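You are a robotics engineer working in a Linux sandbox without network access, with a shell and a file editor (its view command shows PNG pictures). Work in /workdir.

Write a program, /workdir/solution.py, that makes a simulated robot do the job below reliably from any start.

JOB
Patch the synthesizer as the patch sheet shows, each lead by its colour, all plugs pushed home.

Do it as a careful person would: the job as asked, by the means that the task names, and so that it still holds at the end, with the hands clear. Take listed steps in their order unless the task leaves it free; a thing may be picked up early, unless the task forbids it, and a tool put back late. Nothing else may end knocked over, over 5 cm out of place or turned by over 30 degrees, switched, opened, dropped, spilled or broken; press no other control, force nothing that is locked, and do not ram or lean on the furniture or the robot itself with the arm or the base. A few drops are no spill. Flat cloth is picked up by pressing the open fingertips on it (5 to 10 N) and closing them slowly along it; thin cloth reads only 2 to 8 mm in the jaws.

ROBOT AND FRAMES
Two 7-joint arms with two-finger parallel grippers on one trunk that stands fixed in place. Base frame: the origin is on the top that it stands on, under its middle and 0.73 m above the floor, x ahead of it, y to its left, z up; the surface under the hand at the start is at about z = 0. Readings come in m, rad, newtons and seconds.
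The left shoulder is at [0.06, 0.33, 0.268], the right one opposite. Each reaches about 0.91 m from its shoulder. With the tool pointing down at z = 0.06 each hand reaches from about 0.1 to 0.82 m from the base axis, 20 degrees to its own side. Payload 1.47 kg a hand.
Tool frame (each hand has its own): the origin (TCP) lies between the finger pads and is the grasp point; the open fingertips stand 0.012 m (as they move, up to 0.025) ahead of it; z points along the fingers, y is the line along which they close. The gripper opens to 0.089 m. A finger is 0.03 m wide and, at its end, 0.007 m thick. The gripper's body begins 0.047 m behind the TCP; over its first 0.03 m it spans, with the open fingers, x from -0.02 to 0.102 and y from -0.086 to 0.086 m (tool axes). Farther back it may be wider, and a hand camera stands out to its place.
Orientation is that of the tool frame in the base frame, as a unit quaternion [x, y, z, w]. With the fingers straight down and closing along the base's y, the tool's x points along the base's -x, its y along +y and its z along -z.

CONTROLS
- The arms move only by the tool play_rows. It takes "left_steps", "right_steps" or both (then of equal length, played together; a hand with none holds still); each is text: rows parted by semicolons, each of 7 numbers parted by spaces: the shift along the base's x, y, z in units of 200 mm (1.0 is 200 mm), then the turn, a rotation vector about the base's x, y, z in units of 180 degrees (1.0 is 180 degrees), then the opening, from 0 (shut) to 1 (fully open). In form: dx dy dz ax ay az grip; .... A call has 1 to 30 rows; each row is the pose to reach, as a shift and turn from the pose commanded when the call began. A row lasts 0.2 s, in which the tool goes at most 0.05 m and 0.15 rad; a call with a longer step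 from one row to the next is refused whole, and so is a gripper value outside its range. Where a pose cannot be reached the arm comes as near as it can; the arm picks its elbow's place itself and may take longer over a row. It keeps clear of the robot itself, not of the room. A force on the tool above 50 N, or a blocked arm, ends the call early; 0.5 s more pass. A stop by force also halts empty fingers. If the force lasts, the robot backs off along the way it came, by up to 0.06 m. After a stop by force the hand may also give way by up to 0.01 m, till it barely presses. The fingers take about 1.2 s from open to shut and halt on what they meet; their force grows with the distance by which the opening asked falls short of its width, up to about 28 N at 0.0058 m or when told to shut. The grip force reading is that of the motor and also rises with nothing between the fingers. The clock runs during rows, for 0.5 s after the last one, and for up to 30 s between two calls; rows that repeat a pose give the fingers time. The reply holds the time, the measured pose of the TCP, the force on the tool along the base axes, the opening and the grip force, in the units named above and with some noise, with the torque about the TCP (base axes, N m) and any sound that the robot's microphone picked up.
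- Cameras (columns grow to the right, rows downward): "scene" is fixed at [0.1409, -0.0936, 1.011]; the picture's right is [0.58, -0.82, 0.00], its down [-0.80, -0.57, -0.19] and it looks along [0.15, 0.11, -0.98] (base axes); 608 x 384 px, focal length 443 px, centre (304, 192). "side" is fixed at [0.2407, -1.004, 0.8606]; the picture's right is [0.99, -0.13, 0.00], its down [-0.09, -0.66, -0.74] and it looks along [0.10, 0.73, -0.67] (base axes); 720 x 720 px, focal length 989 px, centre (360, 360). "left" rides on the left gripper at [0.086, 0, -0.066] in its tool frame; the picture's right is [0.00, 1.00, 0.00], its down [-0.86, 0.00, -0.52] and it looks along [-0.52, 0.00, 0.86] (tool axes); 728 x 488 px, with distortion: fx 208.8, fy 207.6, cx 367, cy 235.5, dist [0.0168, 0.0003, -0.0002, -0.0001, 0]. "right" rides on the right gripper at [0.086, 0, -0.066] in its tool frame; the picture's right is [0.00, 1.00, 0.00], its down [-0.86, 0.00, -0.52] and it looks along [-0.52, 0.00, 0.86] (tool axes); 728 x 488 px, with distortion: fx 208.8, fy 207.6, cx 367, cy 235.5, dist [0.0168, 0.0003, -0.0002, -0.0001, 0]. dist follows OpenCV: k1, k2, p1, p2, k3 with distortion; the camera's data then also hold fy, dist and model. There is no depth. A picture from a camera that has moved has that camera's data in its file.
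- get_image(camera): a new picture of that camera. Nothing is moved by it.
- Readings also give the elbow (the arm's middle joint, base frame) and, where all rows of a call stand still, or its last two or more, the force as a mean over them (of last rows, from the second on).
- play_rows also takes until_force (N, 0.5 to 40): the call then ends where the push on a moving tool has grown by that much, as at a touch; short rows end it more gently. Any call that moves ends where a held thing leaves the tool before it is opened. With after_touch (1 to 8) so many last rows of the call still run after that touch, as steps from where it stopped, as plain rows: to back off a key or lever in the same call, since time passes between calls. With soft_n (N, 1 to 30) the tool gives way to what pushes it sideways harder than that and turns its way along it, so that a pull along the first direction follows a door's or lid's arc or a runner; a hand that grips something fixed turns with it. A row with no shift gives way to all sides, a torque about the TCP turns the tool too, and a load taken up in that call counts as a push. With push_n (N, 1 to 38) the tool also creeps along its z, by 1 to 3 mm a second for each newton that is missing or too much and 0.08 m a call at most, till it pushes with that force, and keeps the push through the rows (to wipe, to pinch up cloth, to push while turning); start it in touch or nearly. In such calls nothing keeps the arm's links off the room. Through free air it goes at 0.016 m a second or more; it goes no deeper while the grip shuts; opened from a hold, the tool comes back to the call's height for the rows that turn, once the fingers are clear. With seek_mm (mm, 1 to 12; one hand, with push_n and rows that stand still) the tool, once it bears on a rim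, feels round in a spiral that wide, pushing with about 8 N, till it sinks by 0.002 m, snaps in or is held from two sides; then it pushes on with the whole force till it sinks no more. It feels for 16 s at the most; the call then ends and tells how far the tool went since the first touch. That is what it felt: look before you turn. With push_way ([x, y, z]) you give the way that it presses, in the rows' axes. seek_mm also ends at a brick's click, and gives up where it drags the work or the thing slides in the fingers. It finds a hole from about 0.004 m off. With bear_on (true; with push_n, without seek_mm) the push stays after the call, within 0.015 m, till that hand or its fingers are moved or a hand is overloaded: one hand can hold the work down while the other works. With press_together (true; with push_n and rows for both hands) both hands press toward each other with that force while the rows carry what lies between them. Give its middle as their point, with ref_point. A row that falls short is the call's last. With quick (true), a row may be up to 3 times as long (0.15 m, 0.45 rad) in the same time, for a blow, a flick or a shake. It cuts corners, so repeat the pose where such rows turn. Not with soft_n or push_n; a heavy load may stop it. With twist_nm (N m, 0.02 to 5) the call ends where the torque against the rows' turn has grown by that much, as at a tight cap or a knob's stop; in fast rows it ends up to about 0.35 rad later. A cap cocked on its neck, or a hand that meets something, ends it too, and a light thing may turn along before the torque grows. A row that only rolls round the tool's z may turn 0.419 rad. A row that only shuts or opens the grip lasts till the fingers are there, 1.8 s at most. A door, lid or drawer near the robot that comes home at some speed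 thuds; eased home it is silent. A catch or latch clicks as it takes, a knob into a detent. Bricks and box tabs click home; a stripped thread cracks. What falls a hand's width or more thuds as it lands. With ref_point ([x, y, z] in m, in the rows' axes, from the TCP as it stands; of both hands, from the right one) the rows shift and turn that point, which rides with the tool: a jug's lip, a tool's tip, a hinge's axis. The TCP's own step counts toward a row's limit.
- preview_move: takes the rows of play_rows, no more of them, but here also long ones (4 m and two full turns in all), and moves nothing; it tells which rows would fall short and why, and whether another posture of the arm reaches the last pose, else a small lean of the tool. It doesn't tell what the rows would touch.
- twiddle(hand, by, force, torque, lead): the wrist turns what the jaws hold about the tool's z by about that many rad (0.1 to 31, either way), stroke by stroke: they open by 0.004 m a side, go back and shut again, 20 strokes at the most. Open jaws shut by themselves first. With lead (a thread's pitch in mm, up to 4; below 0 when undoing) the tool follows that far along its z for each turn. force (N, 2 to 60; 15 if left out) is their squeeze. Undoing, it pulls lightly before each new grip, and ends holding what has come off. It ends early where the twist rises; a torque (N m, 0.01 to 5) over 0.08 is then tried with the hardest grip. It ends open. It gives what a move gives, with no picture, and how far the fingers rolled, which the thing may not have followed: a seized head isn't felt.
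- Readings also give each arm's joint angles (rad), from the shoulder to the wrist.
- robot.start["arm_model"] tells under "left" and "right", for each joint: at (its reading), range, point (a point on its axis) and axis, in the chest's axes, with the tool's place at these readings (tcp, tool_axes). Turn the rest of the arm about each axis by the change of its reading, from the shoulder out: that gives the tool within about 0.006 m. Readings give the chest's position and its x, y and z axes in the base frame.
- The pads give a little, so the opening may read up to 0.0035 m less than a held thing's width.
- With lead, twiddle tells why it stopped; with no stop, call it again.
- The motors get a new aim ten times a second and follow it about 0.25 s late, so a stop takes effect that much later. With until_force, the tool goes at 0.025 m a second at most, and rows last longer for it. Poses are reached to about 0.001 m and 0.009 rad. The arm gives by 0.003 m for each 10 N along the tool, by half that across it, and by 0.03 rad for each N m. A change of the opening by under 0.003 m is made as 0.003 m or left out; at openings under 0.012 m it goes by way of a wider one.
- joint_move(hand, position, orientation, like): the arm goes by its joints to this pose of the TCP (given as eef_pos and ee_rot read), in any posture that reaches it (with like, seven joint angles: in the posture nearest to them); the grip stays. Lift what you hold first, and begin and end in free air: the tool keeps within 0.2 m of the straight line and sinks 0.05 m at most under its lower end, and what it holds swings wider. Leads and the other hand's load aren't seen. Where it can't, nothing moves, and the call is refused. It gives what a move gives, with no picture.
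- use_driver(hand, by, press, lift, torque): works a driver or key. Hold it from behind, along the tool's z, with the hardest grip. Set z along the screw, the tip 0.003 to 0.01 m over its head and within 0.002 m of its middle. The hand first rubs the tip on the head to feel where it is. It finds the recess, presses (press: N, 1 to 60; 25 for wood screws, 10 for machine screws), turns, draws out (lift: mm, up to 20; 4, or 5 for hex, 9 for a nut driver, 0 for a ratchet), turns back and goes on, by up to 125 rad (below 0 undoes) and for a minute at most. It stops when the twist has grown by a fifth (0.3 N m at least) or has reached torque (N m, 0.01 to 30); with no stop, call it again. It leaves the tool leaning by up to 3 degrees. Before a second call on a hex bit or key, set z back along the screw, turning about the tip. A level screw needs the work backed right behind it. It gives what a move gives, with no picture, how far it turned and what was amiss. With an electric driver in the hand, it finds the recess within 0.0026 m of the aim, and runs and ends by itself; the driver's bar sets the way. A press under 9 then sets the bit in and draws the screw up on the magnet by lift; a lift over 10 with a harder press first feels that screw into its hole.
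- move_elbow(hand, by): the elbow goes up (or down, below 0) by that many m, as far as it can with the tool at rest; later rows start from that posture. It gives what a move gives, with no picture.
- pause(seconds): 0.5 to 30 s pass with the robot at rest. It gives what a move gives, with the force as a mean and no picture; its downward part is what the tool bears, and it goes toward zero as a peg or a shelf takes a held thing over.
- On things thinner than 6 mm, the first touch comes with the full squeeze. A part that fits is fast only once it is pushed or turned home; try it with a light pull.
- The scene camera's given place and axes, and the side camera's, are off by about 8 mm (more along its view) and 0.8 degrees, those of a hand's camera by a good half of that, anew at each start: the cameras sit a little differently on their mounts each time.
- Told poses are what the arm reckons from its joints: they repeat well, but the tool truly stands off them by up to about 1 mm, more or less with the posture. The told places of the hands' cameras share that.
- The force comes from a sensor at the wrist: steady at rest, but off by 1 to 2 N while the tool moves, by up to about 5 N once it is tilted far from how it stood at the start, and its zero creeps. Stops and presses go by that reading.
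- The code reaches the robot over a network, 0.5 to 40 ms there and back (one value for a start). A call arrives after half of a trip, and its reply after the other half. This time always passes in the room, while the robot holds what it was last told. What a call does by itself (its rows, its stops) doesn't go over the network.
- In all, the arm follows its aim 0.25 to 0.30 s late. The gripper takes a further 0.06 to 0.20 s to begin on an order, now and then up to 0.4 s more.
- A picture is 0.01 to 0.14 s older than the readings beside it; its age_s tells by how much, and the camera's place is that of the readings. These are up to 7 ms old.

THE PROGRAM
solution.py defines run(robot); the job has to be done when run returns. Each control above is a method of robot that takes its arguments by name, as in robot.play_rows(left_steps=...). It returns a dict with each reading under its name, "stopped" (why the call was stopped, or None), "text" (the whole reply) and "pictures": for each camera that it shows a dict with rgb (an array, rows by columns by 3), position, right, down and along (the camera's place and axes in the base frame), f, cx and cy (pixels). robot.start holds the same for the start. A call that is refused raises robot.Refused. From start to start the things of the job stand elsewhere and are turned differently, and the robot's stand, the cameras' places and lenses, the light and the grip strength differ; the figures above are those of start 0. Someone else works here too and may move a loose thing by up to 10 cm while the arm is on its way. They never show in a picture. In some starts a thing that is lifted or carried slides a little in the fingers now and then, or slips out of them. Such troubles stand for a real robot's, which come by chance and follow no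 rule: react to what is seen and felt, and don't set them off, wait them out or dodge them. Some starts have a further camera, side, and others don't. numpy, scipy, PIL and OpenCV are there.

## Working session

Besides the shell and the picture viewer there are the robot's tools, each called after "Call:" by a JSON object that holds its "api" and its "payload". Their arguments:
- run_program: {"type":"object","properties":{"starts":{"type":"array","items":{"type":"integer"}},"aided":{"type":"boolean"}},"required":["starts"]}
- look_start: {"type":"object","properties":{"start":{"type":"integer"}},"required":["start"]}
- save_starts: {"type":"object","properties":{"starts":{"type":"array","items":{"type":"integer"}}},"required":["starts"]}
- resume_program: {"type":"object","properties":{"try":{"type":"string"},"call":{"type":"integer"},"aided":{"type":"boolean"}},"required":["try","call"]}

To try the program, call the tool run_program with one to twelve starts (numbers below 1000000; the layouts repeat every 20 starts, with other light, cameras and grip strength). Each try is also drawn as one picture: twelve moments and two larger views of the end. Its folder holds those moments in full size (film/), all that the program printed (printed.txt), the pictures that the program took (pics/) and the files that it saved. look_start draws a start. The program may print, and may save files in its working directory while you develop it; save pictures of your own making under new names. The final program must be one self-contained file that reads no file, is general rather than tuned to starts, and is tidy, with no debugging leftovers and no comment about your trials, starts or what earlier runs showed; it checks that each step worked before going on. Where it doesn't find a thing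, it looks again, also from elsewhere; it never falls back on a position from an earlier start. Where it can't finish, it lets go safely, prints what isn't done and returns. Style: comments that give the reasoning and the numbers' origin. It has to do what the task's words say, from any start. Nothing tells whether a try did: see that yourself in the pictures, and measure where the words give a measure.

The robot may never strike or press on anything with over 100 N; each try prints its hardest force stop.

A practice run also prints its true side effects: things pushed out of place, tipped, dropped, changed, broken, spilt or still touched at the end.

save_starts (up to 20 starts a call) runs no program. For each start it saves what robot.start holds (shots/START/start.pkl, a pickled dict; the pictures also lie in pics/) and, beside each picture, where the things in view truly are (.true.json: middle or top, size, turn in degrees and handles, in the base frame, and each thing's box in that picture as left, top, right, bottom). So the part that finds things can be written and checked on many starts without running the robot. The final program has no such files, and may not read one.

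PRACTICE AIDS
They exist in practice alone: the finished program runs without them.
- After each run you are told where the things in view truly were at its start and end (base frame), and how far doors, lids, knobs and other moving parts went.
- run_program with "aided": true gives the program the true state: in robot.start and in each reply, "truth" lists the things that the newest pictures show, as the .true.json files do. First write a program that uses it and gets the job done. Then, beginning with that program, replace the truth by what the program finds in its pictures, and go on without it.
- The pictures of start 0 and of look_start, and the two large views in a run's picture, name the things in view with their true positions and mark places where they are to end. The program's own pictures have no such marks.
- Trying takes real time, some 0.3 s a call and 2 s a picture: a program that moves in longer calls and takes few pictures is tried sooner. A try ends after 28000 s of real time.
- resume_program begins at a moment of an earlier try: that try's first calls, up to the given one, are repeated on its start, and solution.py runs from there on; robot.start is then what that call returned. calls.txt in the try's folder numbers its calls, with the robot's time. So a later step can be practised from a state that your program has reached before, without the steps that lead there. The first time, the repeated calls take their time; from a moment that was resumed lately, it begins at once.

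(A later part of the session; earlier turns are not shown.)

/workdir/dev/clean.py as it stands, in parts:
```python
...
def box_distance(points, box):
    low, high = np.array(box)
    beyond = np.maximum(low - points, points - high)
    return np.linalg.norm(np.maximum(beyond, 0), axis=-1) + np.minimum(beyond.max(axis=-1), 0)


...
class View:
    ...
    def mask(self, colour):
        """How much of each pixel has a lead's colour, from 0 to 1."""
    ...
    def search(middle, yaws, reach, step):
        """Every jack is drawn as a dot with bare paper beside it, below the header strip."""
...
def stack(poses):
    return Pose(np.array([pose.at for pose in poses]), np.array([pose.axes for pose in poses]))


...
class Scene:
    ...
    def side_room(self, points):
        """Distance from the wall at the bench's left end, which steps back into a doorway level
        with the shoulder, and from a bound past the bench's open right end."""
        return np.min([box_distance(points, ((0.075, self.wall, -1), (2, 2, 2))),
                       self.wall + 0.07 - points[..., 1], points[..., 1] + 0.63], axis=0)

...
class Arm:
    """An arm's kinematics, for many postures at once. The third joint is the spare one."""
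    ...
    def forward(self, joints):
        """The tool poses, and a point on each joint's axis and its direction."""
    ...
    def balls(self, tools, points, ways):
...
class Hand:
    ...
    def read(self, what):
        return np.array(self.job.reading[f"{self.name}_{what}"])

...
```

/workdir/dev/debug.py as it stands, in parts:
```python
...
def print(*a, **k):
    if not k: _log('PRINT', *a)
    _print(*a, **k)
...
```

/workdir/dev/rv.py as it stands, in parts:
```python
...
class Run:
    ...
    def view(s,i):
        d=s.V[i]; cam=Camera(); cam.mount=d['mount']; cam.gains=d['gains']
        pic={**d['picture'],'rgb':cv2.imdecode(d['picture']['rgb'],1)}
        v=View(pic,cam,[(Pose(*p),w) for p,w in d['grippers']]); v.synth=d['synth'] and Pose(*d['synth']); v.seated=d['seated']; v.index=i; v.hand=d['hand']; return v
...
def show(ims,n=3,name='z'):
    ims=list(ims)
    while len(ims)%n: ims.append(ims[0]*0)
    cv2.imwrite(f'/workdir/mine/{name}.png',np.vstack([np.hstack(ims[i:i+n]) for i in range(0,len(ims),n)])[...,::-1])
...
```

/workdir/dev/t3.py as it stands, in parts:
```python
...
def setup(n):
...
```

View /workdir/mine/z.png

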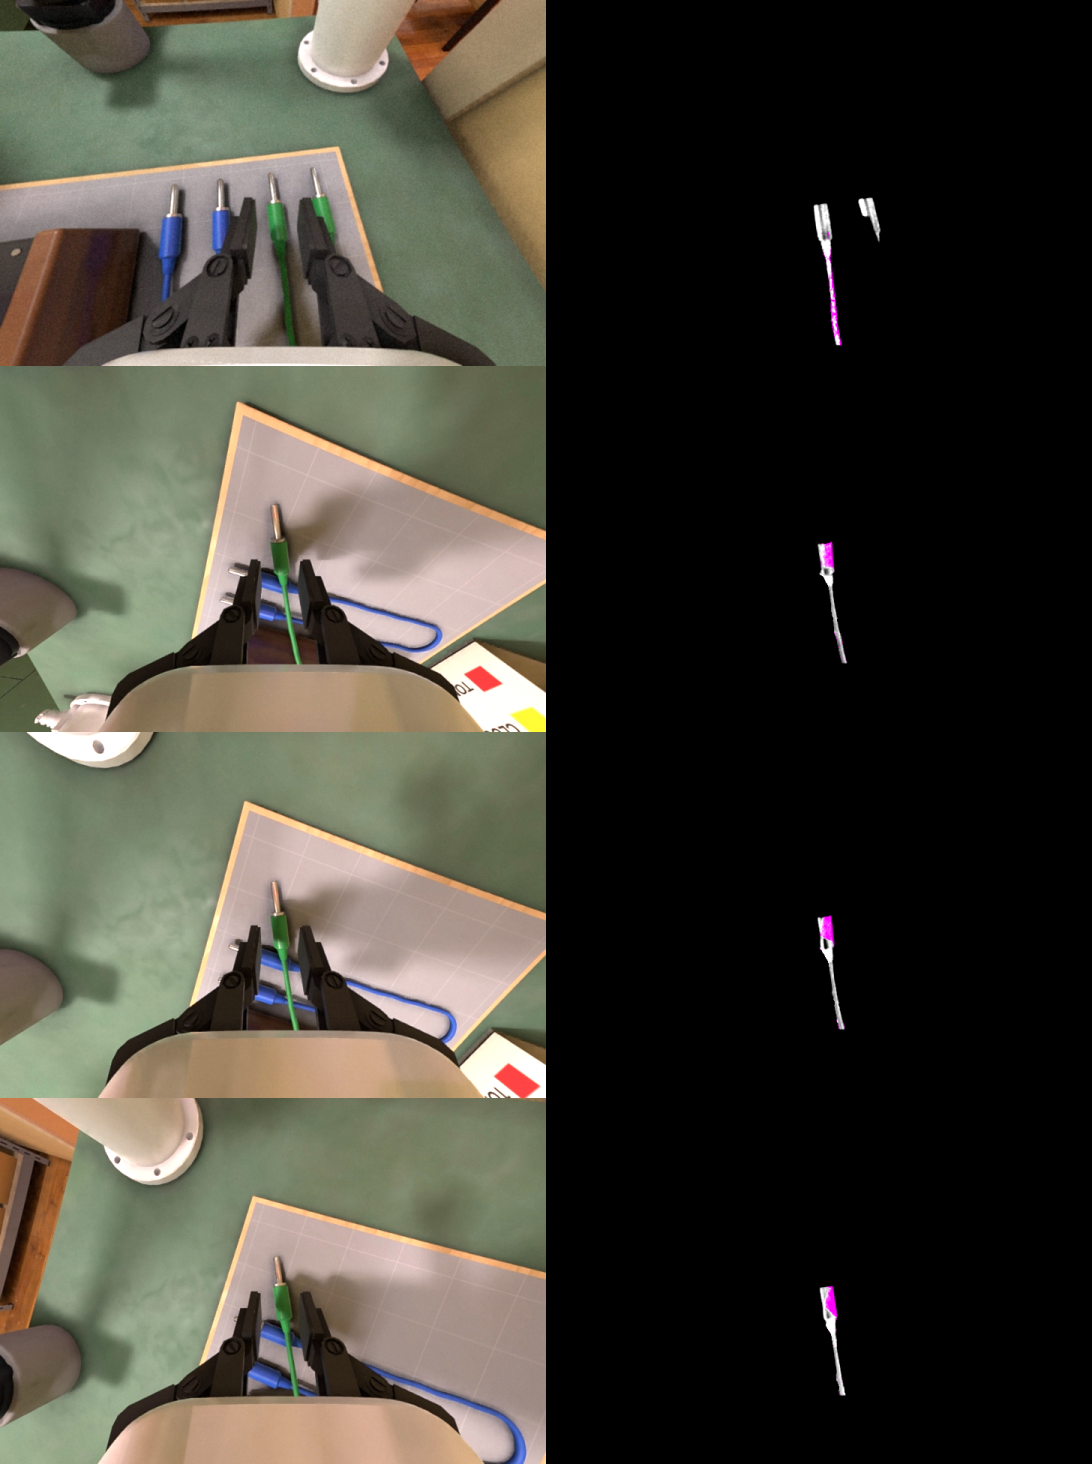

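```bash
cd /workdir; cat > dev/c2.py <<'E'
exec(open('/workdir/dev/rv.py').read())
def masks(v):
    rgb = cv2.GaussianBlur(v.rgb * v.camera.gains.astype(np.float32), (0, 0), 0.6)
    h,s,val=cv2.split(cv2.cvtColor(rgb, cv2.COLOR_RGB2HSV)); s=s*val/(val+6)
    m=np.clip((31-np.abs(h-126))/6+.5,0,1)*np.clip((s-.42)/.2+.5,0,1)
    return m,v.mask('green'),h,s,val
out=[]
for name in ('019_start2','019_start7','019_start9','019_start12','017_start1'):
    r=Run(name); worst=[]
    for i in range(10,len(r.V),2):
        v=r.view(i); m,o,h,s,val=masks(v)
        worst.append((((m>.5)&(o<.5)).sum(),(o>.5).sum(),i))
    worst.sort(reverse=True); print(name,worst[:4])
    v=r.view(worst[0][2]); m,o,*_=masks(v)
    out+=[np.clip(v.rgb*1.6,0,255).astype(np.uint8),np.dstack([m*255,o*255,m*255]).astype(np.uint8)]
show([cv2.resize(i,None,fx=.6,fy=.6,interpolation=cv2.INTER_AREA) for i in out],2)
E
python3 dev/c2.py
```

```text
019_start2 [(np.int64(1449), np.int64(15086), 126), (np.int64(740), np.int64(2502), 50), (np.int64(581), np.int64(525), 24), (np.int64(574), np.int64(8817), 170)]
019_start7 [(np.int64(3859), np.int64(6180), 68), (np.int64(1535), np.int64(8078), 42), (np.int64(1092), np.int64(8938), 44), (np.int64(857), np.int64(6584), 66)]
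019_start9 [(np.int64(7145), np.int64(13311), 90), (np.int64(1430), np.int64(14344), 88), (np.int64(885), np.int64(19557), 48), (np.int64(393), np.int64(1395), 38)]
019_start12 [(np.int64(592), np.int64(8764), 54), (np.int64(431), np.int64(13212), 84), (np.int64(360), np.int64(21208), 46), (np.int64(301), np.int64(11314), 44)]
017_start1 [(np.int64(1595), np.int64(16021), 88), (np.int64(1455), np.int64(8567), 80), (np.int64(864), np.int64(16652), 44), (np.int64(512), np.int64(6224), 52)]
```

View /workdir/mine/z.png

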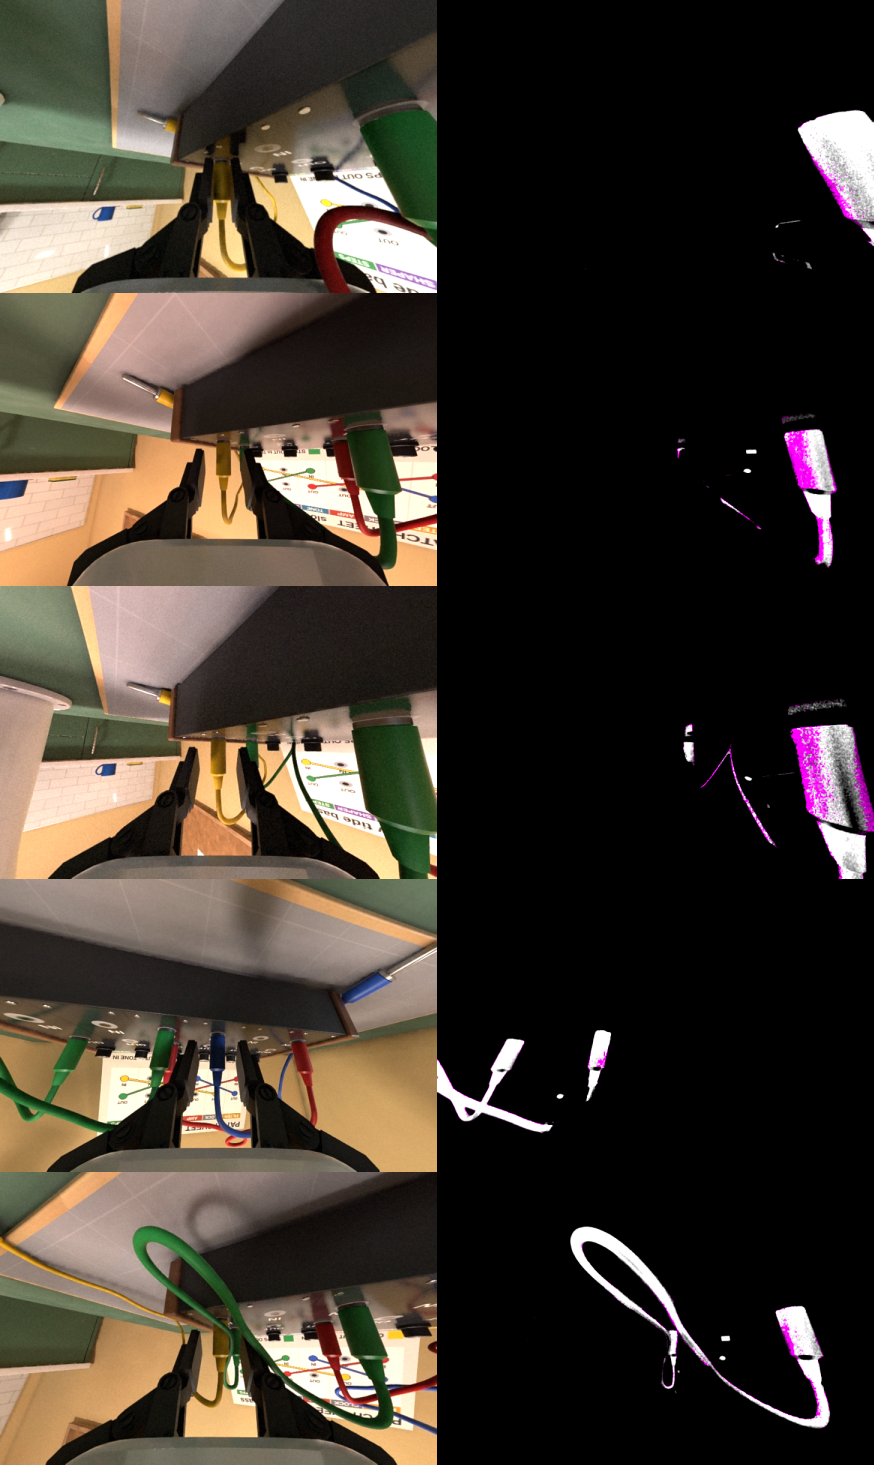

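```bash
cd /workdir; for r in 019_start7 019_start9; do echo == $r; grep -A9 "find_hole (" runs/$r/log.txt | grep -E "find_hole|play_|probe" | sed -E "s/^\[ *[0-9]+\] *//; s/q \[[^]]*\]//; s/  +/ /g; s/'hardest press[^']*'//" | cut -c1-330 | head -34; done
```

```text
== 019_start7
find_hole ('OUT', 3)
play_ r #74 t138 [0.3303, -0.03, 0.1314] F [0.0, 0.1, -0.5] w 0.0151 4 
play_ r #75 t142 [0.3306, -0.0302, 0.1105] F [0.4, 0.0, -0.1] w 0.0151 ['the right tool went since the first touch: [-0.0005, -0.0002, -0.0073]', 'stopped in row 5 (right hand): it sank and bears again, or is held from two sides; the commanded pose is now the measured one']
probe c[ 0.3498 -0.0303 0.0893] ax[ 0.016 0.002 -1. ] [('r', [0.349, -0.031, 0.087], -90.0, 0), ('r', [0.3, -0.299, 0.017], -31.0, 84)]
<- find_hole 5.1s True
play_ r #76 t150 [0.3292, -0.0298, 0.0964] F [0.1, -0.2, 0.8] w 0.0151 ['the right tool went since the first touch: [-0.0014, 0.0001, -0.0141]', 'heard: snap', 'stopped in row 5 (right hand): it sank and bears again, or is held from two sides; the commanded pose is now the measured one']
probe c[ 0.3502 -0.0304 0.0769] ax[ 0.101 0.001 -0.995] [('r', [0.349, -0.031, 0.076], -91.0, 0), ('r', [0.3, -0.298, 0.017], -33.0, 85)]
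find_hole ('IN', 0)
play_ r #153 t292 [0.286, 0.1181, 0.1395] F [0.2, 0.0, -0.4] w 0.0148 4 
play_ r #154 t297 [0.2864, 0.1175, 0.1196] F [0.9, -0.6, 0.4] w 0.0148 ['the right tool went since the first touch: [0.0, -0.0007, -0.0065]', 'stopped in row 5 (right hand): it sank and bears again, or is held from two sides; the commanded pose is now the measured one']
probe c[0.2865 0.1173 0.0911] ax[ 0.005 0.013 -1. ] [('r', [0.349, -0.03, 0.076], -90.0, 0), ('r', [0.287, 0.117, 0.089], 23.0, 1)]
<- find_hole 8.0s True
play_ r #155 t306 [0.2862, 0.1164, 0.1068] F [0.6, -0.3, 0.5] w 0.0148 ['the right tool went since the first touch: [-0.0003, -0.0013, -0.0128]', 'heard: snap', 'stopped in row 5 (right hand): it sank and bears again, or is held from two sides; the commanded pose is now the measured one']
probe c[0.2866 0.1172 0.0783] ax[ 0.018 0.048 -0.999] [('r', [0.349, -0.03, 0.076], -90.0, 0), ('r', [0.287, 0.117, 0.076], 24.0, 0)]
find_hole ('IN', 3)
play_ l #196 t394 [0.2715, -0.0313, 0.1319] F [-0.2, -0.5, -0.2] w 0.0151 4 
play_ l #197 t398 [0.2722, -0.0324, 0.1109] F [-0.1, -1.2, 0.4] w 0.0151 ['the left tool went since the first touch: [0.0005, -0.0004, -0.0074]', 'stopped in row 5 (left hand): it sank and bears again, or is held from two sides; the commanded pose is now the measured one']
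probe c[ 0.2953 -0.0326 0.0901] ax[ 0.03 -0.011 -1. ] [('g', [0.236, 0.268, 0.018], -151.0, 81), ('g', [0.294, -0.033, 0.087], -95.0, 0)]
<- find_hole 6.2s True
play_ l #198 t415 [0.2729, -0.0331, 0.1084] F [0.2, 0.9, 6.3] w 0.0151 ['the left tool went since the first touch: [0.0007, -0.0005, -0.0026]']
probe c[ 0.2961 -0.0333 0.0878] ax[ 0.039 -0.008 -0.999] [('g', [0.238, 0.266, 0.018], -149.0, 81), ('g', [0.295, -0.033, 0.086], -98.0, 1)]
play_ l #199 t417 [0.2729, -0.033, 0.1083] F [-0.5, -0.5, -0.2] w 0.026 
find_hole ('OUT', 5)
play_ l #271 t565 [0.3539, -0.1285, 0.1384] F [-0.6, 0.1, 0.4] w 0.0148 4 
play_ l #272 t569 [0.3535, -0.1297, 0.1163] F [0.3, -0.7, 1.2] w 0.0148 ['the left tool went since the first touch: [-0.0006, -0.0006, -0.0065]', 'stopped in row 5 (left hand): it sank and bears again, or is held from two sides; the commanded pose is now the measured one']
probe c[ 0.354 -0.1298 0.0884] ax[ 0.017 0.005 -1. ] [('g', [0.354, -0.13, 0.088], -136.0, 1), ('g', [0.294, -0.033, 0.076], -99.0, 0)]
<- find_hole 8.0s True
play_ l #273 t581 [0.3534, -0.1299, 0.1145] F [0.4, -0.5, 0.4] w 0.0148 ['the left tool went since the first touch: [-0.0003, 0.0001, -0.0018]', 'stopped in row 5 (left hand): it sank and bears again, or is held from two sides; the commanded pose is now the measured one']
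probe c[ 0.3543 -0.1304 0.0866] ax[ 0.03 -0.011 -0.999] [('g', [0.354, -0.131, 0.087], -136.0, 1), ('g', [0.294, -0.033, 0.076], -99.0, 0)]
find_hole ('IN', 2)
play_ l #320 t689 [0.2708, 0.0222, 0.1315] F [-0.7, -0.5, 0.1] w 0.0148 4 
play_ l #321 t692 [0.2705, 0.021, 0.1106] F [0.4, -0.8, 1.3] w 0.0148 ['the left tool went since the first touch: [-0.0006, -0.0002, -0.0075]', 'stopped in row 5 (left hand): it sank and bears again, or is held from two sides; the commanded pose is now the measured one']
probe c[0.2917 0.0171 0.09 ] ax[ 0.03 -0.012 -0.999] [('b', [0.291, 0.017, 0.088], -90.0, 1), ('b', [0.22, 0.162, 0.017], 67.0, 82)]
<- find_hole 8.2s True
== 019_start9
find_hole ('OUT', 3)
play_ r #88 t153 [0.2896, -0.0196, 0.1326] F [-0.2, -0.2, -0.4] w 0.0154 4 ['head pan, tilt: [-0.023, 1.093]']
play_ r #89 t156 [0.29, -0.0185, 0.1115] F [-0.4, 0.4, 0.6] w 0.0154 ['the right tool went since the first touch: [0.0001, 0.0006, -0.0073]', 'head pan, tilt: [-0.023, 1.093]', 'stopped in row 5 (right hand): it sank and bears again, or is held from two sides; the commanded pose is now the measured one']
probe c[ 0.3107 -0.0189 0.0896] ax[ 0.024 -0.007 -1. ] [('r', [0.31, -0.019, 0.087], -90.0, 1), ('r', [0.251, -0.285, 0.017], -32.0, 84)]
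<- find_hole 4.9s True
play_ r #90 t164 [0.2888, -0.0186, 0.0972] F [0.0, 0.4, 0.3] w 0.0154 ['the right tool went since the first touch: [-0.0012, -0.0005, -0.0142]', 'head pan, tilt: [-0.023, 1.093]', 'heard: snap', 'stopped in row 5 (right hand): it sank and bears again, or is held from two sides; the commanded pose is now the measured one']
probe c[ 0.3116 -0.019 0.0775] ax[ 0.124 0.004 -0.992] [('r', [0.31, -0.019, 0.076], -90.0, 0), ('r', [0.251, -0.285, 0.017], -35.0, 86)]
find_hole ('IN', 0)
play_ r #169 t308 [0.2527, 0.1293, 0.1381] F [-0.4, -0.1, -0.5] w 0.0147 4 ['head pan, tilt: [-0.023, 1.093]']
play_ r #170 t312 [0.2522, 0.1289, 0.1183] F [0.2, 0.4, 0.1] w 0.0147 ['the right tool went since the first touch: [-0.0003, -0.0006, -0.0061]', 'head pan, tilt: [-0.023, 1.093]', 'stopped in row 5 (right hand): it sank and bears again, or is held from two sides; the commanded pose is now the measured one']
probe c[0.2523 0.1297 0.0907] ax[ 0.004 0.015 -1. ] [('r', [0.31, -0.019, 0.076], -90.0, 0), ('r', [0.252, 0.13, 0.089], 33.0, 1)]
<- find_hole 7.4s True
play_ r #171 t329 [0.2528, 0.1282, 0.1158] F [-1.3, 2.5, 6.0] w 0.0147 ['the right tool went since the first touch: [0.0005, -0.0009, -0.0025]', 'head pan, tilt: [-0.023, 1.093]']
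probe c[0.2525 0.1288 0.0882] ax[-0.011 0.008 -1. ] [('r', [0.31, -0.019, 0.076], -89.0, 0), ('r', [0.252, 0.13, 0.086], 32.0, 1)]
play_ r #172 t331 [0.2528, 0.1283, 0.1158] F [-0.2, -0.3, -0.2] w 0.0259 ['head pan, tilt: [-0.023, 1.093]']
find_hole ('IN', 3)
play_ l #225 t440 [0.2434, -0.0409, 0.1322] F [-0.5, 0.9, -0.4] w 0.0154 4 ['head pan, tilt: [-0.023, 1.093]']
play_ l #226 t444 [0.2428, -0.0408, 0.1113] F [-0.3, 1.8, 1.2] w 0.0154 ['the left tool went since the first touch: [-0.0006, 0.0001, -0.0071]', 'head pan, tilt: [-0.023, 1.093]', 'stopped in row 5 (left hand): it sank and bears again, or is held from two sides; the commanded pose is now the measured one']
probe c[ 0.2547 -0.0203 0.0908] ax[ 0.015 0.015 -1. ] [('g', [0.199, 0.286, 0.018], -156.0, 81), ('g', [0.254, -0.021, 0.088], -35.0, 1)]
<- find_hole 5.4s True
play_ l #227 t455 [0.2437, -0.0407, 0.0968] F [0.3, 2.2, 0.6] w 0.0154 ['the left tool went since the first touch: [0.0008, 0.0002, -0.0143]', 'head pan, tilt: [-0.023, 1.093]', 'heard: snap', 'stopped in row 5 (left hand): it sank and bears again, or is held from two sides; the commanded pose is now the measured one']
probe c[ 0.2558 -0.0187 0.0781] ax[ 0.044 0.083 -0.996] [('g', [0.199, 0.286, 0.018], -155.0, 81), ('g', [0.255, -0.02, 0.076], -36.0, 0)]
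find_hole ('OUT', 5)
play_ l #307 t612 [0.3109, -0.1191, 0.1392] F [-0.2, 0.7, 0.2] w 0.0154 4 ['head pan, tilt: [-0.023, 1.093]']
play_ l #308 t615 [0.3116, -0.12, 0.1194] F [0.0, 0.9, 0.7] w 0.0154 ['the left tool went since the first touch: [-0.0003, -0.0001, -0.0063]', 'head pan, tilt: [-0.023, 1.093]', 'stopped in row 5 (left hand): it sank and bears again, or is held from two sides; the commanded pose is now the measured one']
probe c[ 0.3117 -0.1202 0.0906] ax[ 0.002 0.007 -1. ] [('g', [0.312, -0.12, 0.088], -155.0, 1), ('g', [0.255, -0.02, 0.076], -37.0, 0)]
<- find_hole 5.9s True
play_ l #309 t623 [0.3114, -0.119, 0.1079] F [-0.3, 1.1, 0.9] w 0.0154 ['the left tool went since the first touch: [-0.0005, 0.001, -0.0117]', 'head pan, tilt: [-0.023, 1.093]', 'heard: snap', 'stopped in row 5 (left hand): it sank and bears again, or is held from two sides; the commanded pose is now the measured one']
probe c[ 0.3118 -0.1199 0.0791] ax[ 0.012 -0.016 -1. ] [('g', [0.312, -0.119, 0.076], -154.0, 0), ('g', [0.255, -0.02, 0.076], -37.0, 0)]
find_hole ('OUT', 0)
play_ l #353 t731 [0.3281, 0.1277, 0.1315] F [-0.8, -0.1, 0.1] w 0.0154 4 ['head pan, tilt: [-0.023, 1.093]']
play_ l #354 t736 [0.3246, 0.1282, 0.1175] F [-0.9, 0.5, 0.9] w 0.0154 ['the left tool went since the first touch: [-0.0033, 0.0011, -0.007]', 'head pan, tilt: [-0.023, 1.093]', 'stopped in row 5 (left hand): it sank and bears again, or is held from two sides; the commanded pose is now the measured one']
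probe c[0.3037 0.1319 0.0967] ax[-0.006 0.001 -1. ] [('b', [0.311, 0.13, 0.097], 66.0, 41), ('b', [0.185, 0.115, 0.017], -2.0, 82)]
play_ l #356 t738 [0.328, 0.1277, 0.1184] F [-1.3, 0.2, -0.3] w 0.0154 7 ['head pan, tilt: [-0.023, 1.093]']
```

```bash
cd /workdir; ./sm 017; grep -n "press(" dev/old4/d_job.py; cat dev/h9.py; ./sg 019_start2 23 "joint|play|view|NOTE" 220 | head -24
```

```text
== 017_start1
0@80 red d-r OUT3 s ssnap 
1@167 red g-r regrip IN0 s ssnap 
2@324 green d-l IN3 s ssnap 
3@437 green g-l regrip OUT5 s x push_home snap 
4@611 blue d-l IN2 s ssnap 
5@711 blue g-l regrip OUT0 s ssnap 
6@869 yellow d-r  t920 the held thing left the tool "Trouble: the plug slipped out of the grip." 
7@932 yellow d-r IN5 s s "Trouble: the yellow plug does not go in." lay_down "A cord has tugged at the hand." 
8@1062 yellow d-r IN5 s s "Trouble: the yellow plug does not go in." lay_down "A cord has tugged at the hand." 
9@1181 yellow d-r IN5 s ssnap 
10@1252 yellow g-r regrip OUT1 s s push_home snap inspect "All four leads are patched." END 
== 017_start2
0@98 red d-r OUT3 s x push_home snap 
1@198 red g-r regrip IN0 x s x s ssnap 
2@391 green d-l "A cord has tugged at the hand." "A cord has tugged at the hand." "A cord has tugged at the hand." "A cord has tugged at the hand." "A cord has tugged at the hand." "Trouble: the cord is caught." lay_down "Laying the green plug down: the left arm finds no way for the plug." 
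3@486 green d-l IN3 s ssnap the left forearm leant on something, up to 58 N t581 the arm was blocked (forearm on something outside) "Trouble: the left arm was stopped: stopped in row 13 (left hand): the arm was blocked (forearm on someth" the left forearm leant on something, up to 58 N t583 the arm was blocked (forearm on something outside) "Letting go: the left arm was stopped: stopped in row 3 (left hand): the arm was blocked (forearm on some" 
4@582 green g-l regrip the left forearm leant on something, up to 58 N t650 the arm was blocked (forearm on something outside) "Trouble: the left arm was stopped: stopped in row 11 (left hand): the arm was blocked (forearm on someth" lay_down 
5@711 green g-r regrip OUT5 s ssnap 
6@891 blue d-l "Trouble: the left arm has no clear way." 
7@911 blue d-l "Trouble: the left arm has no clear way." 
8@935 blue d-l "Trouble: the left arm has no clear way." 
9@957 yellow d-r IN5 s ssnap 
10@1052 yellow g-r draw_out 
11@1122 yellow g-r regrip OUT1 s x push_home snap "A cord has caught on the right hand." "A cord has caught on the right hand." "A cord has caught on the right hand." inspect 
12@1333 blue d-l "Trouble: the left arm has no clear way." 
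13@1362 blue d-l "Trouble: the left arm has no clear way." 
14@1394 blue d-l IN2 s ssnap the left forearm leant on something, up to 57 N t1498 the arm was blocked (forearm on something outside) "Trouble: the left arm was stopped: stopped in row 7 (left hand): the arm was blocked (forearm on somethi" 
15@1501 blue the left forearm leant on something, up to 35 N t1503 the arm was blocked (forearm on something outside) "Trouble: the left arm was stopped: stopped (left hand): the arm was blocked (forearm on something outsid" 
16@1502 blue g-l draw_out 
17@1566 blue g-l regrip OUT0 s x push_home snap inspect "All four leads are patched." END 
586:            snapped = hand.press(22, 5, seek_mm=seek)
614:            snapped = hand.press(force, 20, soft_n=3)
exec(open('dev/h5.py').read().split("if __name__=='__main__':\n    job=load")[0])
import re
job=setup(2); h=job.left
L=open('runs/017_start2/log.txt').read().split('\n')
for i,l in enumerate(L):
    if 'leant' in l and 'NOTE' not in l and ' q [' in l:
        q=np.array(re.search(r'q \[([^]]*)\]',l).group(1).split(),float)
        b=h.arm.balls(*h.arm.forward(q))[0]; e=b[:,1]+Arm.RADII; k=np.argsort(-e)[:3]
        print(re.search(r'#\d+ t\d+',l).group(0),q,[(int(j),b[j].round(3).tolist(),round(e[j],3)) for j in k], 'room %.3f'%(job.scene.side_room(b)-Arm.RADII).min())
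# largest extents without contact
rows=[]
for l in L:
    m=re.search(r'(joint|play_) l #(\d+).* q \[([^]]*)\]',l)
    if m and 'leant' not in l:
        q=np.array(m.group(3).split(),float); b=h.arm.balls(*h.arm.forward(q))[0]; e=b[:,1]+Arm.RADII; j=e.argmax(); rows.append((e[j],int(m.group(2)),int(j),b[j].round(3).tolist()))
for r in sorted(rows,reverse=True)[:14]: print('free %.3f'%r[0],r[1:])
joint r #1009 t2142 [0.4122, 0.0163, 0.3881] q [ 0.95 0.14 -0.01 1.44 -0.32 1.66 1.39] F [-0.4, 0.8, -1.1] w 0.0228 ['stops so far: 2, the hardest at 50 N']
joint r #1010 t2144 [0.3707, -0.0677, 0.4049] q [ 0.84 -0.39 0. 1.99 -0.26 1.35 0.49] F [-0.5, 0.8, -0.8] w 0.0228 ['stops so far: 2, the hardest at 50 N']
joint r #1011 t2145 [0.3205, -0.1344, 0.3617] q [ 0.76 -0.92 0. 2.54 -0.21 1.05 -0.41] F [0.0, 0.6, -0.7] w 0.0228 ['stops so far: 2, the hardest at 50 N']
joint r #1012 t2147 [0.3082, -0.1499, 0.3369] q [ 0.73 -1.09 0. 2.73 -0.21 0.96 -0.7 ] F [-0.5, 0.7, -0.5] w 0.0228 ['stops so far: 2, the hardest at 50 N']
view 156 right [ 0.277 -0.084 0.405]
joint r #1013 t2148 [0.4454, -0.205, 0.4709] q [ 0.36 -0.75 -0.01 2.31 -0.11 0.82 -1.53] F [-0.4, 1.5, -0.7] w 0.0228 ['stops so far: 2, the hardest at 50 N']
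joint r #1014 t2151 [0.5606, -0.3301, 0.5721] q [-0.01 -0.45 0. 1.95 0. 0.7 -2.3 ] F [-0.5, 1.5, -0.7] w 0.0228 ['stops so far: 2, the hardest at 50 N']
joint l #1015 t2153 [0.4129, 0.1955, 0.224] q [-0.38 -0.42 0.55 2.42 0.53 1.11 -1.68] dq0.06 F [0.6, 0.4, 0.4] w 0.03 ['stops so far: 2, the hardest at 50 N']
view 157 left [0.418 0.13 0.315]
joint l #1016 t2154 [0.4131, 0.1954, 0.3136] q [-0.12 -0.42 0.27 2.21 0.38 1.32 -1.53] F [0.9, 0.3, 0.2] w 0.03 ['stops so far: 2, the hardest at 50 N']
joint l #1017 t2156 [0.4235, 0.216, 0.2952] q [-0.08 -0.43 0.22 2.28 0.34 1.21 -0.64] F [0.8, 0.1, 0.1] w 0.03 ['stops so far: 2, the hardest at 50 N']
joint l #1018 t2158 [0.4313, 0.2357, 0.2765] q [-0.02 -0.44 0.15 2.36 0.28 1.1 0.25] F [1.0, 0.4, 0.5] w 0.03 ['stops so far: 2, the hardest at 50 N']
joint l #1019 t2160 [0.4364, 0.2538, 0.2586] q [ 0.01 -0.45 0.1 2.43 0.23 1. 1.13] F [0.7, 0.5, 0.5] w 0.03 ['stops so far: 2, the hardest at 50 N']
joint l #1020 t2161 [0.4398, 0.2688, 0.2407] q [ 0.04 -0.45 0.05 2.5 0.19 0.89 2.02] F [0.9, 0.7, 0.5] w 0.03 ['stops so far: 2, the hardest at 50 N']
NOTE t2164 ['the left forearm leant on something, up to 54 N', 
joint l #1021 t2164 [0.4416, 0.27, 0.2346] q [ 0.01 -0.46 0.09 2.54 0.2 0.83 2.54] dq0.09 F [1.3, 0.4, 0.4] w 0.03 ['the left forearm leant on something, up to 54 N', 
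joint l #1022 t2165 [0.4422, 0.2694, 0.3143] q [-0.28 -0.54 0.31 2.34 0.32 1.1 2.44] F [1.1, 0.6, 0.1] w 0.03 [
joint l #1023 t2175 [0.5018, 0.181, 0.2402] q [-0.68 -0.32 0.92 2.28 0.44 0.85 2.61] F [0.7, 0.8, 0.6] w 0.03 [
view 158 left [0.411 0.229 0.287]
joint l #1024 t2176 [0.5022, 0.1812, 0.3135] q [-0.76 -0.42 0.9 2.11 0.48 1.1 2.58] F [1.0, 0.3, 0.2] w 0.03 [
joint l #1025 t2188 [0.5208, 0.2017, 0.3633] q [-0.59 -0.42 0.71 2.08 0.38 1.02 1.69] F [1.2, 0.4, 0.0] w 0.03 [
joint l #1026 t2190 [0.5356, 0.2256, 0.415] q [-0.44 -0.42 0.54 2.04 0.28 0.95 0.8 ] dq0.04 F [1.1, 0.2, 0.1] w 0.03 [
joint l #1027 t2192 [0.5462, 0.2519, 0.4657] q [-0.3 -0.43 0.38 2.02 0.18 0.87 -0.09] dq0.04 F [1.1, 0.6, 0.2] w 0.03 [
joint l #1028 t2194 [0.5537, 0.2814, 0.5128] q [-0.18 -0.44 0.22 1.99 0.11 0.8 -1. ] F [1.0, 0.6, 0.3] w 0.03 [
```

```bash
cd /workdir; awk '/SNAP 0/{exit} {print}' runs/019_start2/log.txt | sed -E "s/^\[ *[0-9]+\] *//; s/  +/ /g" | cut -c1-210 | head -36
```

```text
view 0 left [0.287 0.119 0.348]
view 1 right [ 0.277 -0.285 0.381]
play_ l #1 t2 [0.3732, 0.1188, 0.2813] q [ 0.34 -0.35 0.22 2.23 0.08 1.26 -2.62] F [-0.2, -0.1, -0.1] w 0.0296 
play_ r #2 t4 [0.3639, -0.286, 0.3139] q [ 1.23 -0.88 -0.7 2.29 -0.53 1.6 -2.42] F [0.0, 0.0, -0.1] w 0.0296 
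calibrate
joint r #3 t6 [0.497, -0.2986, 0.5041] q [ 0.39 -0.58 -0.23 2.05 -0.17 0.98 -2.33] dq0.01 F [0.5, 0.6, 0.0] w 0.0296 
joint r #4 t7 [0.5608, -0.3304, 0.5724] q [-0.01 -0.45 0.01 1.95 0.01 0.7 -2.31] dq0.01 F [0.7, 0.8, -0.1] w 0.0296 
joint l #5 t8 [0.2541, 0.3105, 0.1791] q [ 0.29 -0.17 0.35 2.52 -0.38 1.67 -2.25] dq0.03 F [0.1, 0.0, -0.1] w 0.0296 
joint l #6 t10 [0.3712, -0.0781, 0.2265] q [ 0.87 0.15 0.05 1.87 -0.01 1.13 -2.21] dq0.05 F [-0.1, -0.3, -0.2] w 0.0296 
view 2 left [ 0.285 -0.078 0.292]
joint l #7 t12 [0.3468, -0.0713, 0.2279] q [ 0.95 0.12 0.05 1.88 -0.12 1.2 -1.37] dq0.04 F [0.1, 0.0, -0.3] w 0.0296 
joint l #8 t13 [0.3377, -0.0674, 0.2302] q [ 0.98 0.12 0.05 1.89 -0.17 1.23 -1. ] dq0.05 F [0.6, 0.1, 0.1] w 0.0296 
view 3 left [ 0.29 -0.151 0.281]
SYNTH MOVED 3 [-0.0014 -0.0025 0. ] 0.0034732692545000735
joint l #9 t14 [0.2893, -0.0924, 0.2234] q [ 1.11 0.06 0.19 2.04 -0.59 1.16 -1.21] dq0.19 F [-0.1, 0.3, -0.1] w 0.0296 
view 4 left [ 0.188 -0.129 0.237]
SYNTH MOVED 4 [0.0007 0.0026 0. ] 0.003653286815575392
joint l #10 t16 [0.3424, -0.0618, 0.19] q [ 0.62 0.16 0.38 1.96 -0.13 1.13 -2.1 ] dq0.03 F [-0.2, -0.1, 0.1] w 0.0296 
joint l #11 t18 [0.4118, -0.0476, 0.2075] q [ 0.12 0.24 0.6 1.88 0.28 1.11 -2.88] dq0.01 F [0.0, -0.1, -0.1] w 0.0296 
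view 5 left [ 0.35 -0.001 0.284]
SYNTH MOVED 5 [ 0.0024 -0.0021 0. ] -0.008461885703053671
joint l #12 t19 [0.4117, -0.0477, 0.2283] q [ 0.37 0.19 0.32 1.84 0.35 1.18 -2.92] dq0.02 F [-0.2, -0.4, -0.1] w 0.0296 
play_ l #13 t24 [0.4314, 0.0023, 0.2737] q [ 0.29 0.12 0.28 1.79 0.35 1.34 -2.99] F [-0.3, -0.3, -0.4] w 0.0296 6 
joint l #14 t25 [0.4315, 0.0021, 0.2737] q [ 0.48 0.12 0.08 1.79 0.38 1.34 -3.01] dq0.08 F [-0.2, -0.6, -0.3] w 0.0296 
play_ l #15 t29 [0.4509, 0.0522, 0.3187] q [ 0.41 0.09 0.03 1.7 0.36 1.5 -3.07] F [0.1, -0.2, -0.2] w 0.0296 6 
joint l #16 t30 [0.4508, 0.0521, 0.3185] q [ 0.41 0.09 0.03 1.7 0.36 1.5 -3.07] dq0.33 F [0.2, -0.2, -0.1] w 0.0296 
NOTE t33 ['the left forearm leant on something, up to 40 N', 'stops so far: 1', 'stopped in row 6 (left hand): the arm was blocked (forearm on something outside); the commanded pose is now the measured one']
play_ l #17 t33 [0.4612, 0.0793, 0.3469] q [-0.17 0.1 0.59 1.62 0.3 1.58 -3.06] F [-0.7, -0.3, -0.4] w 0.0296 6 ['the left forearm leant on something, up to 40 N', 'stops so far: 1', 'stopped in row 6 (left han
<- calibrate TROUBLE the left arm was stopped: stopped in row 6 (left hand): the arm was blocked (forearm on something outside); the commanded pose is now the measured one 
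PRINT Trouble: the left arm was stopped: stopped in row 6 (left hand): the arm was blocked (forearm on something outside); the commanded pose is now the measured one.
let_go
let_go
calibrate
joint l #18 t35 [0.3973, -0.0514, 0.2436] q [ 0.7 0.15 0.13 1.81 0.05 1.21 -2.38] dq0.03 F [-0.3, -0.4, 0.1] w 0.0296 ['the left forearm leant on something, up to 17 N', 'stops so far: 1']
joint l #19 t36 [0.3732, -0.079, 0.2256] q [ 0.87 0.16 0.05 1.86 -0. 1.13 -2.22] dq0.05 F [-0.4, -0.2, 0.0] w 0.0296 ['stops so far: 1']
view 6 left [ 0.288 -0.079 0.292]
```

```bash
cd /workdir; cat > dev/h9.py <<'E'
exec(open('dev/h5.py').read().split("if __name__=='__main__':\n    job=load")[0])
import re
job=setup(2); h=job.left; print('wall',job.scene.wall)
rows=[]
for run in ('017_start2','019_start2'):
  L=open('runs/%s/log.txt'%run).read().split('\n')
  for l in L:
    m=re.search(r'(joint|play_) l #(\d+).* q \[([^]]*)\]',l)
    if m:
        q=np.array(m.group(3).split(),float); b=h.arm.balls(*h.arm.forward(q))[0]; e=job.scene.side_room(b)-Arm.RADII; j=e.argmin()
        lean=re.search(r'up to (\d+) N',l)
        rows.append((round(e[j],3),run[:3],int(m.group(2)),int(j),b[j].round(3).tolist(),q.tolist(),lean and lean.group(1)))
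for r in sorted(rows)[:14]: print(*r)
print('contacts')
for r in sorted(rows):
    if r[-1]: print(*r)
E
python3 dev/h9.py
```

```text
wall 0.419
-0.02 017 256 2 [0.1, 0.384, 0.565] [1.22, -0.33, 0.15, 2.43, -1.02, 0.8, -1.47] 58
-0.02 017 692 2 [0.1, 0.384, 0.565] [1.22, -0.33, 0.15, 2.26, -0.62, 1.09, -1.66] 10
-0.02 017 693 2 [0.096, 0.384, 0.566] [1.17, -0.33, 0.18, 2.21, -0.62, 1.0, -1.71] 35
-0.016 017 258 2 [0.101, 0.38, 0.566] [1.23, -0.32, 0.16, 2.33, -0.94, 0.87, -1.58] None
-0.011 017 1 2 [0.04, 0.392, 0.566] [0.34, -0.35, 0.22, 2.23, 0.08, 1.26, -2.62] None
-0.011 019 1 2 [0.04, 0.392, 0.566] [0.34, -0.35, 0.22, 2.23, 0.08, 1.26, -2.62] None
-0.009 019 17 2 [0.163, 0.373, 0.551] [-0.17, 0.1, 0.59, 1.62, 0.3, 1.58, -3.06] 40
-0.008 019 393 2 [0.132, 0.372, 0.561] [-0.51, -0.0, 0.88, 2.66, 0.12, 0.69, 0.29] None
-0.008 019 394 2 [0.132, 0.372, 0.561] [-0.51, -0.0, 0.88, 2.66, 0.12, 0.69, 0.29] None
-0.007 017 257 2 [0.104, 0.371, 0.567] [1.22, -0.29, 0.17, 2.37, -1.0, 0.83, -1.5] 58
-0.007 017 677 2 [0.076, 0.371, 0.569] [0.58, -0.27, 0.35, 2.6, 0.37, 0.89, -2.51] None
-0.007 017 691 2 [0.105, 0.371, 0.566] [1.21, -0.28, 0.14, 2.37, -0.69, 0.96, -1.54] 57
-0.006 017 785 2 [0.11, 0.37, 0.566] [0.54, -0.12, 0.09, 1.86, 0.36, 1.43, -2.1] None
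-0.004 017 289 2 [0.118, 0.368, 0.565] [0.57, -0.09, 0.04, 2.2, 0.05, 1.63, 2.46] 58
contacts
-0.02 017 256 2 [0.1, 0.384, 0.565] [1.22, -0.33, 0.15, 2.43, -1.02, 0.8, -1.47] 58
-0.02 017 692 2 [0.1, 0.384, 0.565] [1.22, -0.33, 0.15, 2.26, -0.62, 1.09, -1.66] 10
-0.02 017 693 2 [0.096, 0.384, 0.566] [1.17, -0.33, 0.18, 2.21, -0.62, 1.0, -1.71] 35
-0.009 019 17 2 [0.163, 0.373, 0.551] [-0.17, 0.1, 0.59, 1.62, 0.3, 1.58, -3.06] 40
-0.007 017 257 2 [0.104, 0.371, 0.567] [1.22, -0.29, 0.17, 2.37, -1.0, 0.83, -1.5] 58
-0.007 017 691 2 [0.105, 0.371, 0.566] [1.21, -0.28, 0.14, 2.37, -0.69, 0.96, -1.54] 57
-0.004 017 289 2 [0.118, 0.368, 0.565] [0.57, -0.09, 0.04, 2.2, 0.05, 1.63, 2.46] 58
-0.004 017 694 2 [0.071, 0.368, 0.57] [0.45, -0.27, 0.41, 1.7, -1.2, 1.14, -2.44] 15
-0.001 017 290 2 [0.115, 0.365, 0.565] [0.6, -0.11, 0.09, 1.98, 0.02, 1.83, 2.44] 12
0.033 019 404 2 [-0.025, 0.401, 0.552] [0.06, -0.48, -0.01, 2.53, -0.01, 1.1, -1.52] 6
0.033 019 405 2 [-0.037, 0.401, 0.548] [0.06, -0.52, -0.01, 2.3, -0.01, 1.37, -1.52] 12
0.042 019 1021 2 [-0.018, 0.391, 0.556] [0.01, -0.46, 0.09, 2.54, 0.2, 0.83, 2.54] 54
0.044 019 1286 2 [-0.02, 0.39, 0.556] [0.01, -0.47, 0.1, 2.54, 0.2, 0.83, 2.57] 55
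0.057 019 18 2 [0.176, 0.307, 0.549] [0.7, 0.15, 0.13, 1.81, 0.05, 1.21, -2.38] 17
```

```bash
cd /workdir; ls shots/2/pics runs/019_start2 runs/019_start2/film; grep -E "#(40[2-6]|1285|1286) " runs/019_start2/log.txt | sed -E "s/^\[ *[0-9]+\] *//; s/  +/ /g" | cut -c1-170
```

```text
runs/019_start2:
calls.txt
film
film.png
log.txt
pics
printed.txt
snaps.pkl
solution.py
views.pkl

runs/019_start2/film:
00_0s.png
01_71s.png
02_119s.png
03_249s.png
04_488s.png
05_757s.png
06_934s.png
07_1279s.png
08_1746s.png
09_2263s.png
10_2510s.png
11_2927s.png

shots/2/pics:
000_left.json
000_left.png
000_left.true.json
000_right.json
000_right.png
000_right.true.json
000_scene.json
000_scene.png
000_scene.true.json
000_side.json
000_side.png
000_side.true.json
joint r #402 t848 [0.3612, -0.081, 0.3491] q [ 0.68 -0.3 0.01 2. 0. 1.44 -2.45] dq0.01 F [0.2, 0.2, 0.4] w 0.036 ['stops so far: 1']
joint r #403 t851 [0.5601, -0.3297, 0.5723] q [-0.01 -0.45 0.01 1.95 0.01 0.7 -2.31] dq0.01 F [0.3, 1.5, 0.8] w 0.036 ['stops so far: 1']
joint l #404 t852 [0.3869, 0.315, 0.2188] q [ 0.06 -0.48 -0.01 2.53 -0.01 1.1 -1.52] dq0.01 F [1.1, 0.5, 0.0] w 0.02 ['the left forearm leant on something, up to 6 N', 's
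joint l #405 t854 [0.386, 0.3151, 0.3092] q [ 0.06 -0.52 -0.01 2.3 -0.01 1.37 -1.52] dq0.02 F [0.2, 0.4, -0.2] w 0.02 ['the left forearm leant on something, up to 12 N', 
joint l #406 t855 [0.3244, 0.2419, 0.2313] q [ 0.22 -0.85 0.57 2.79 -0.35 1.08 -2.2 ] dq0.03 F [0.7, 1.5, -0.6] w 0.02 ['stops so far: 1']
joint l #1285 t2732 [0.438, 0.2675, 0.2397] q [ 0.04 -0.46 0.06 2.51 0.19 0.88 2.02] dq0.02 F [1.6, 0.9, 0.7] w 0.028 ['hardest press of base, trunk or arm so far: 50 N',
joint l #1286 t2735 [0.4411, 0.2698, 0.2344] q [ 0.01 -0.47 0.1 2.54 0.2 0.83 2.57] dq0.10 F [1.5, 0.9, 0.4] w 0.028 ['the left forearm leant on something, up to 55 N', '
```

View /workdir/shots/2/pics/000_side.png

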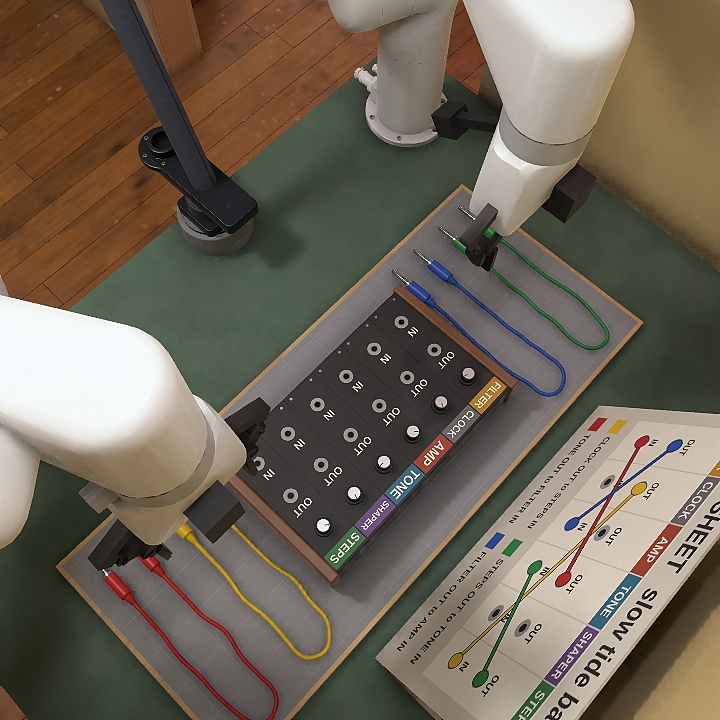

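View /workdir/runs/019_start2/film/09_2263s.png

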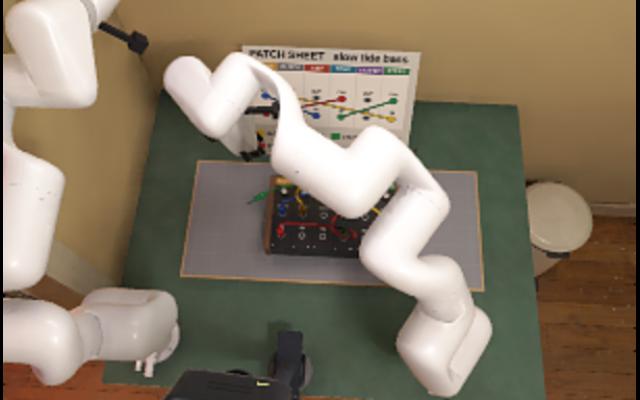

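```bash
cd /workdir; cat > dev/h13.py <<'E'
exec(open('dev/h5.py').read().split("if __name__=='__main__':\n    job=load")[0])
import re
job=setup(2); h=job.left; W=job.scene.wall
Q=[];C=[]
for run in ('016_start2','017_start2','018_start2','019_start2'):
  try: L=open('runs/%s/log.txt'%run).read().split('\n')
  except OSError: continue
  prev=False
  for l in L:
    m=re.search(r'(joint|play_) l #(\d+).* q \[([^]]*)\]',l)
    if m:
        lean=re.search(r'up to (\d+) N',l); blocked='blocked' in l
        if not lean and not prev or blocked or (lean and int(m.group(2)) in (404,405)): Q.append(np.array(m.group(3).split(),float)); C.append(bool(lean))
        prev=bool(lean)
Q=np.array(Q);C=np.array(C); t,p,w=h.arm.forward(Q); b=h.arm.balls(t,p,w); print(len(Q),C.sum())
res=[]
for x0,dw,share,side in itertools.product((0.0,0.025,0.05,0.075,0.1),(-0.01,0,0.01),(0.3,0.5,0.7,1.0),(0.02,0.035,0.05,0.065)):
    ax=(b[:,2]-b[:,1])/0.065
    extra=b[:,1]+share*(b[:,4]-b[:,1])+side*ax
    pts=np.stack([b[:,2],extra],1)
    room=(box_distance(pts,((x0,W+dw,-1),(2,2,2)))-0.055).min(1)
    res.append((room[C].max()-np.sort(room[~C])[4],x0,dw,share,side,room[C].max(),np.sort(room[~C])[:6].round(3),room[C].round(3)))
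for r in sorted(res,key=lambda r:r[0])[:8]: print(*r)
E
python3 dev/h13.py
```

```text
1019 12
0.0041840292715597804 0.1 0 1.0 0.065 -0.0035256055579528447 [-0.021 -0.019 -0.013 -0.012 -0.008 -0.008] [-0.011 -0.009 -0.02  -0.007 -0.004 -0.007 -0.019 -0.009 -0.026 -0.009 -0.015 -0.013]
0.004460610400184403 0.1 -0.01 1.0 0.065 -0.0131302153643005 [-0.03  -0.028 -0.023 -0.021 -0.018 -0.018] [-0.02  -0.019 -0.03  -0.017 -0.014 -0.017 -0.029 -0.019 -0.033 -0.013 -0.025 -0.022]
0.006034574069606911 0.1 0.01 1.0 0.05 0.012059958760921717 [0.002 0.002 0.004 0.004 0.006 0.007] [-0.002  0.001 -0.01   0.003  0.006  0.003 -0.009  0.001 -0.003  0.007  0.01   0.012]
0.006069110051597243 0.1 0 1.0 0.05 0.0022657216335038935 [-0.008 -0.008 -0.006 -0.006 -0.004 -0.003] [-0.011 -0.009 -0.02  -0.007 -0.004 -0.007 -0.019 -0.009 -0.013  0.     0.     0.002]
0.007217463935955938 0.05 0.01 0.5 0.05 0.007178074903043445 [-0.017 -0.017 -0.017 -0.003 -0.     0.001] [-0.006  0.001 -0.01   0.003  0.006  0.003 -0.01   0.001 -0.004  0.005  0.005  0.007]
0.0073747645039839785 0.05 0 0.5 0.05 -0.0023717694793465097 [-0.026 -0.026 -0.026 -0.012 -0.01  -0.009] [-0.016 -0.009 -0.02  -0.007 -0.004 -0.007 -0.02  -0.009 -0.013 -0.003 -0.004 -0.002]
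0.007626568744037818 0.1 -0.01 1.0 0.05 -0.005923600156013453 [-0.018 -0.018 -0.016 -0.016 -0.014 -0.013] [-0.02  -0.019 -0.03  -0.017 -0.014 -0.017 -0.029 -0.019 -0.021 -0.006 -0.01  -0.007]
0.0077348265915114164 0.1 0.01 1.0 0.065 0.006474394442047164 [-0.011 -0.009 -0.003 -0.002 -0.001 -0.001] [-0.002  0.001 -0.01   0.003  0.006  0.003 -0.009  0.001 -0.017 -0.004 -0.005 -0.003]
```

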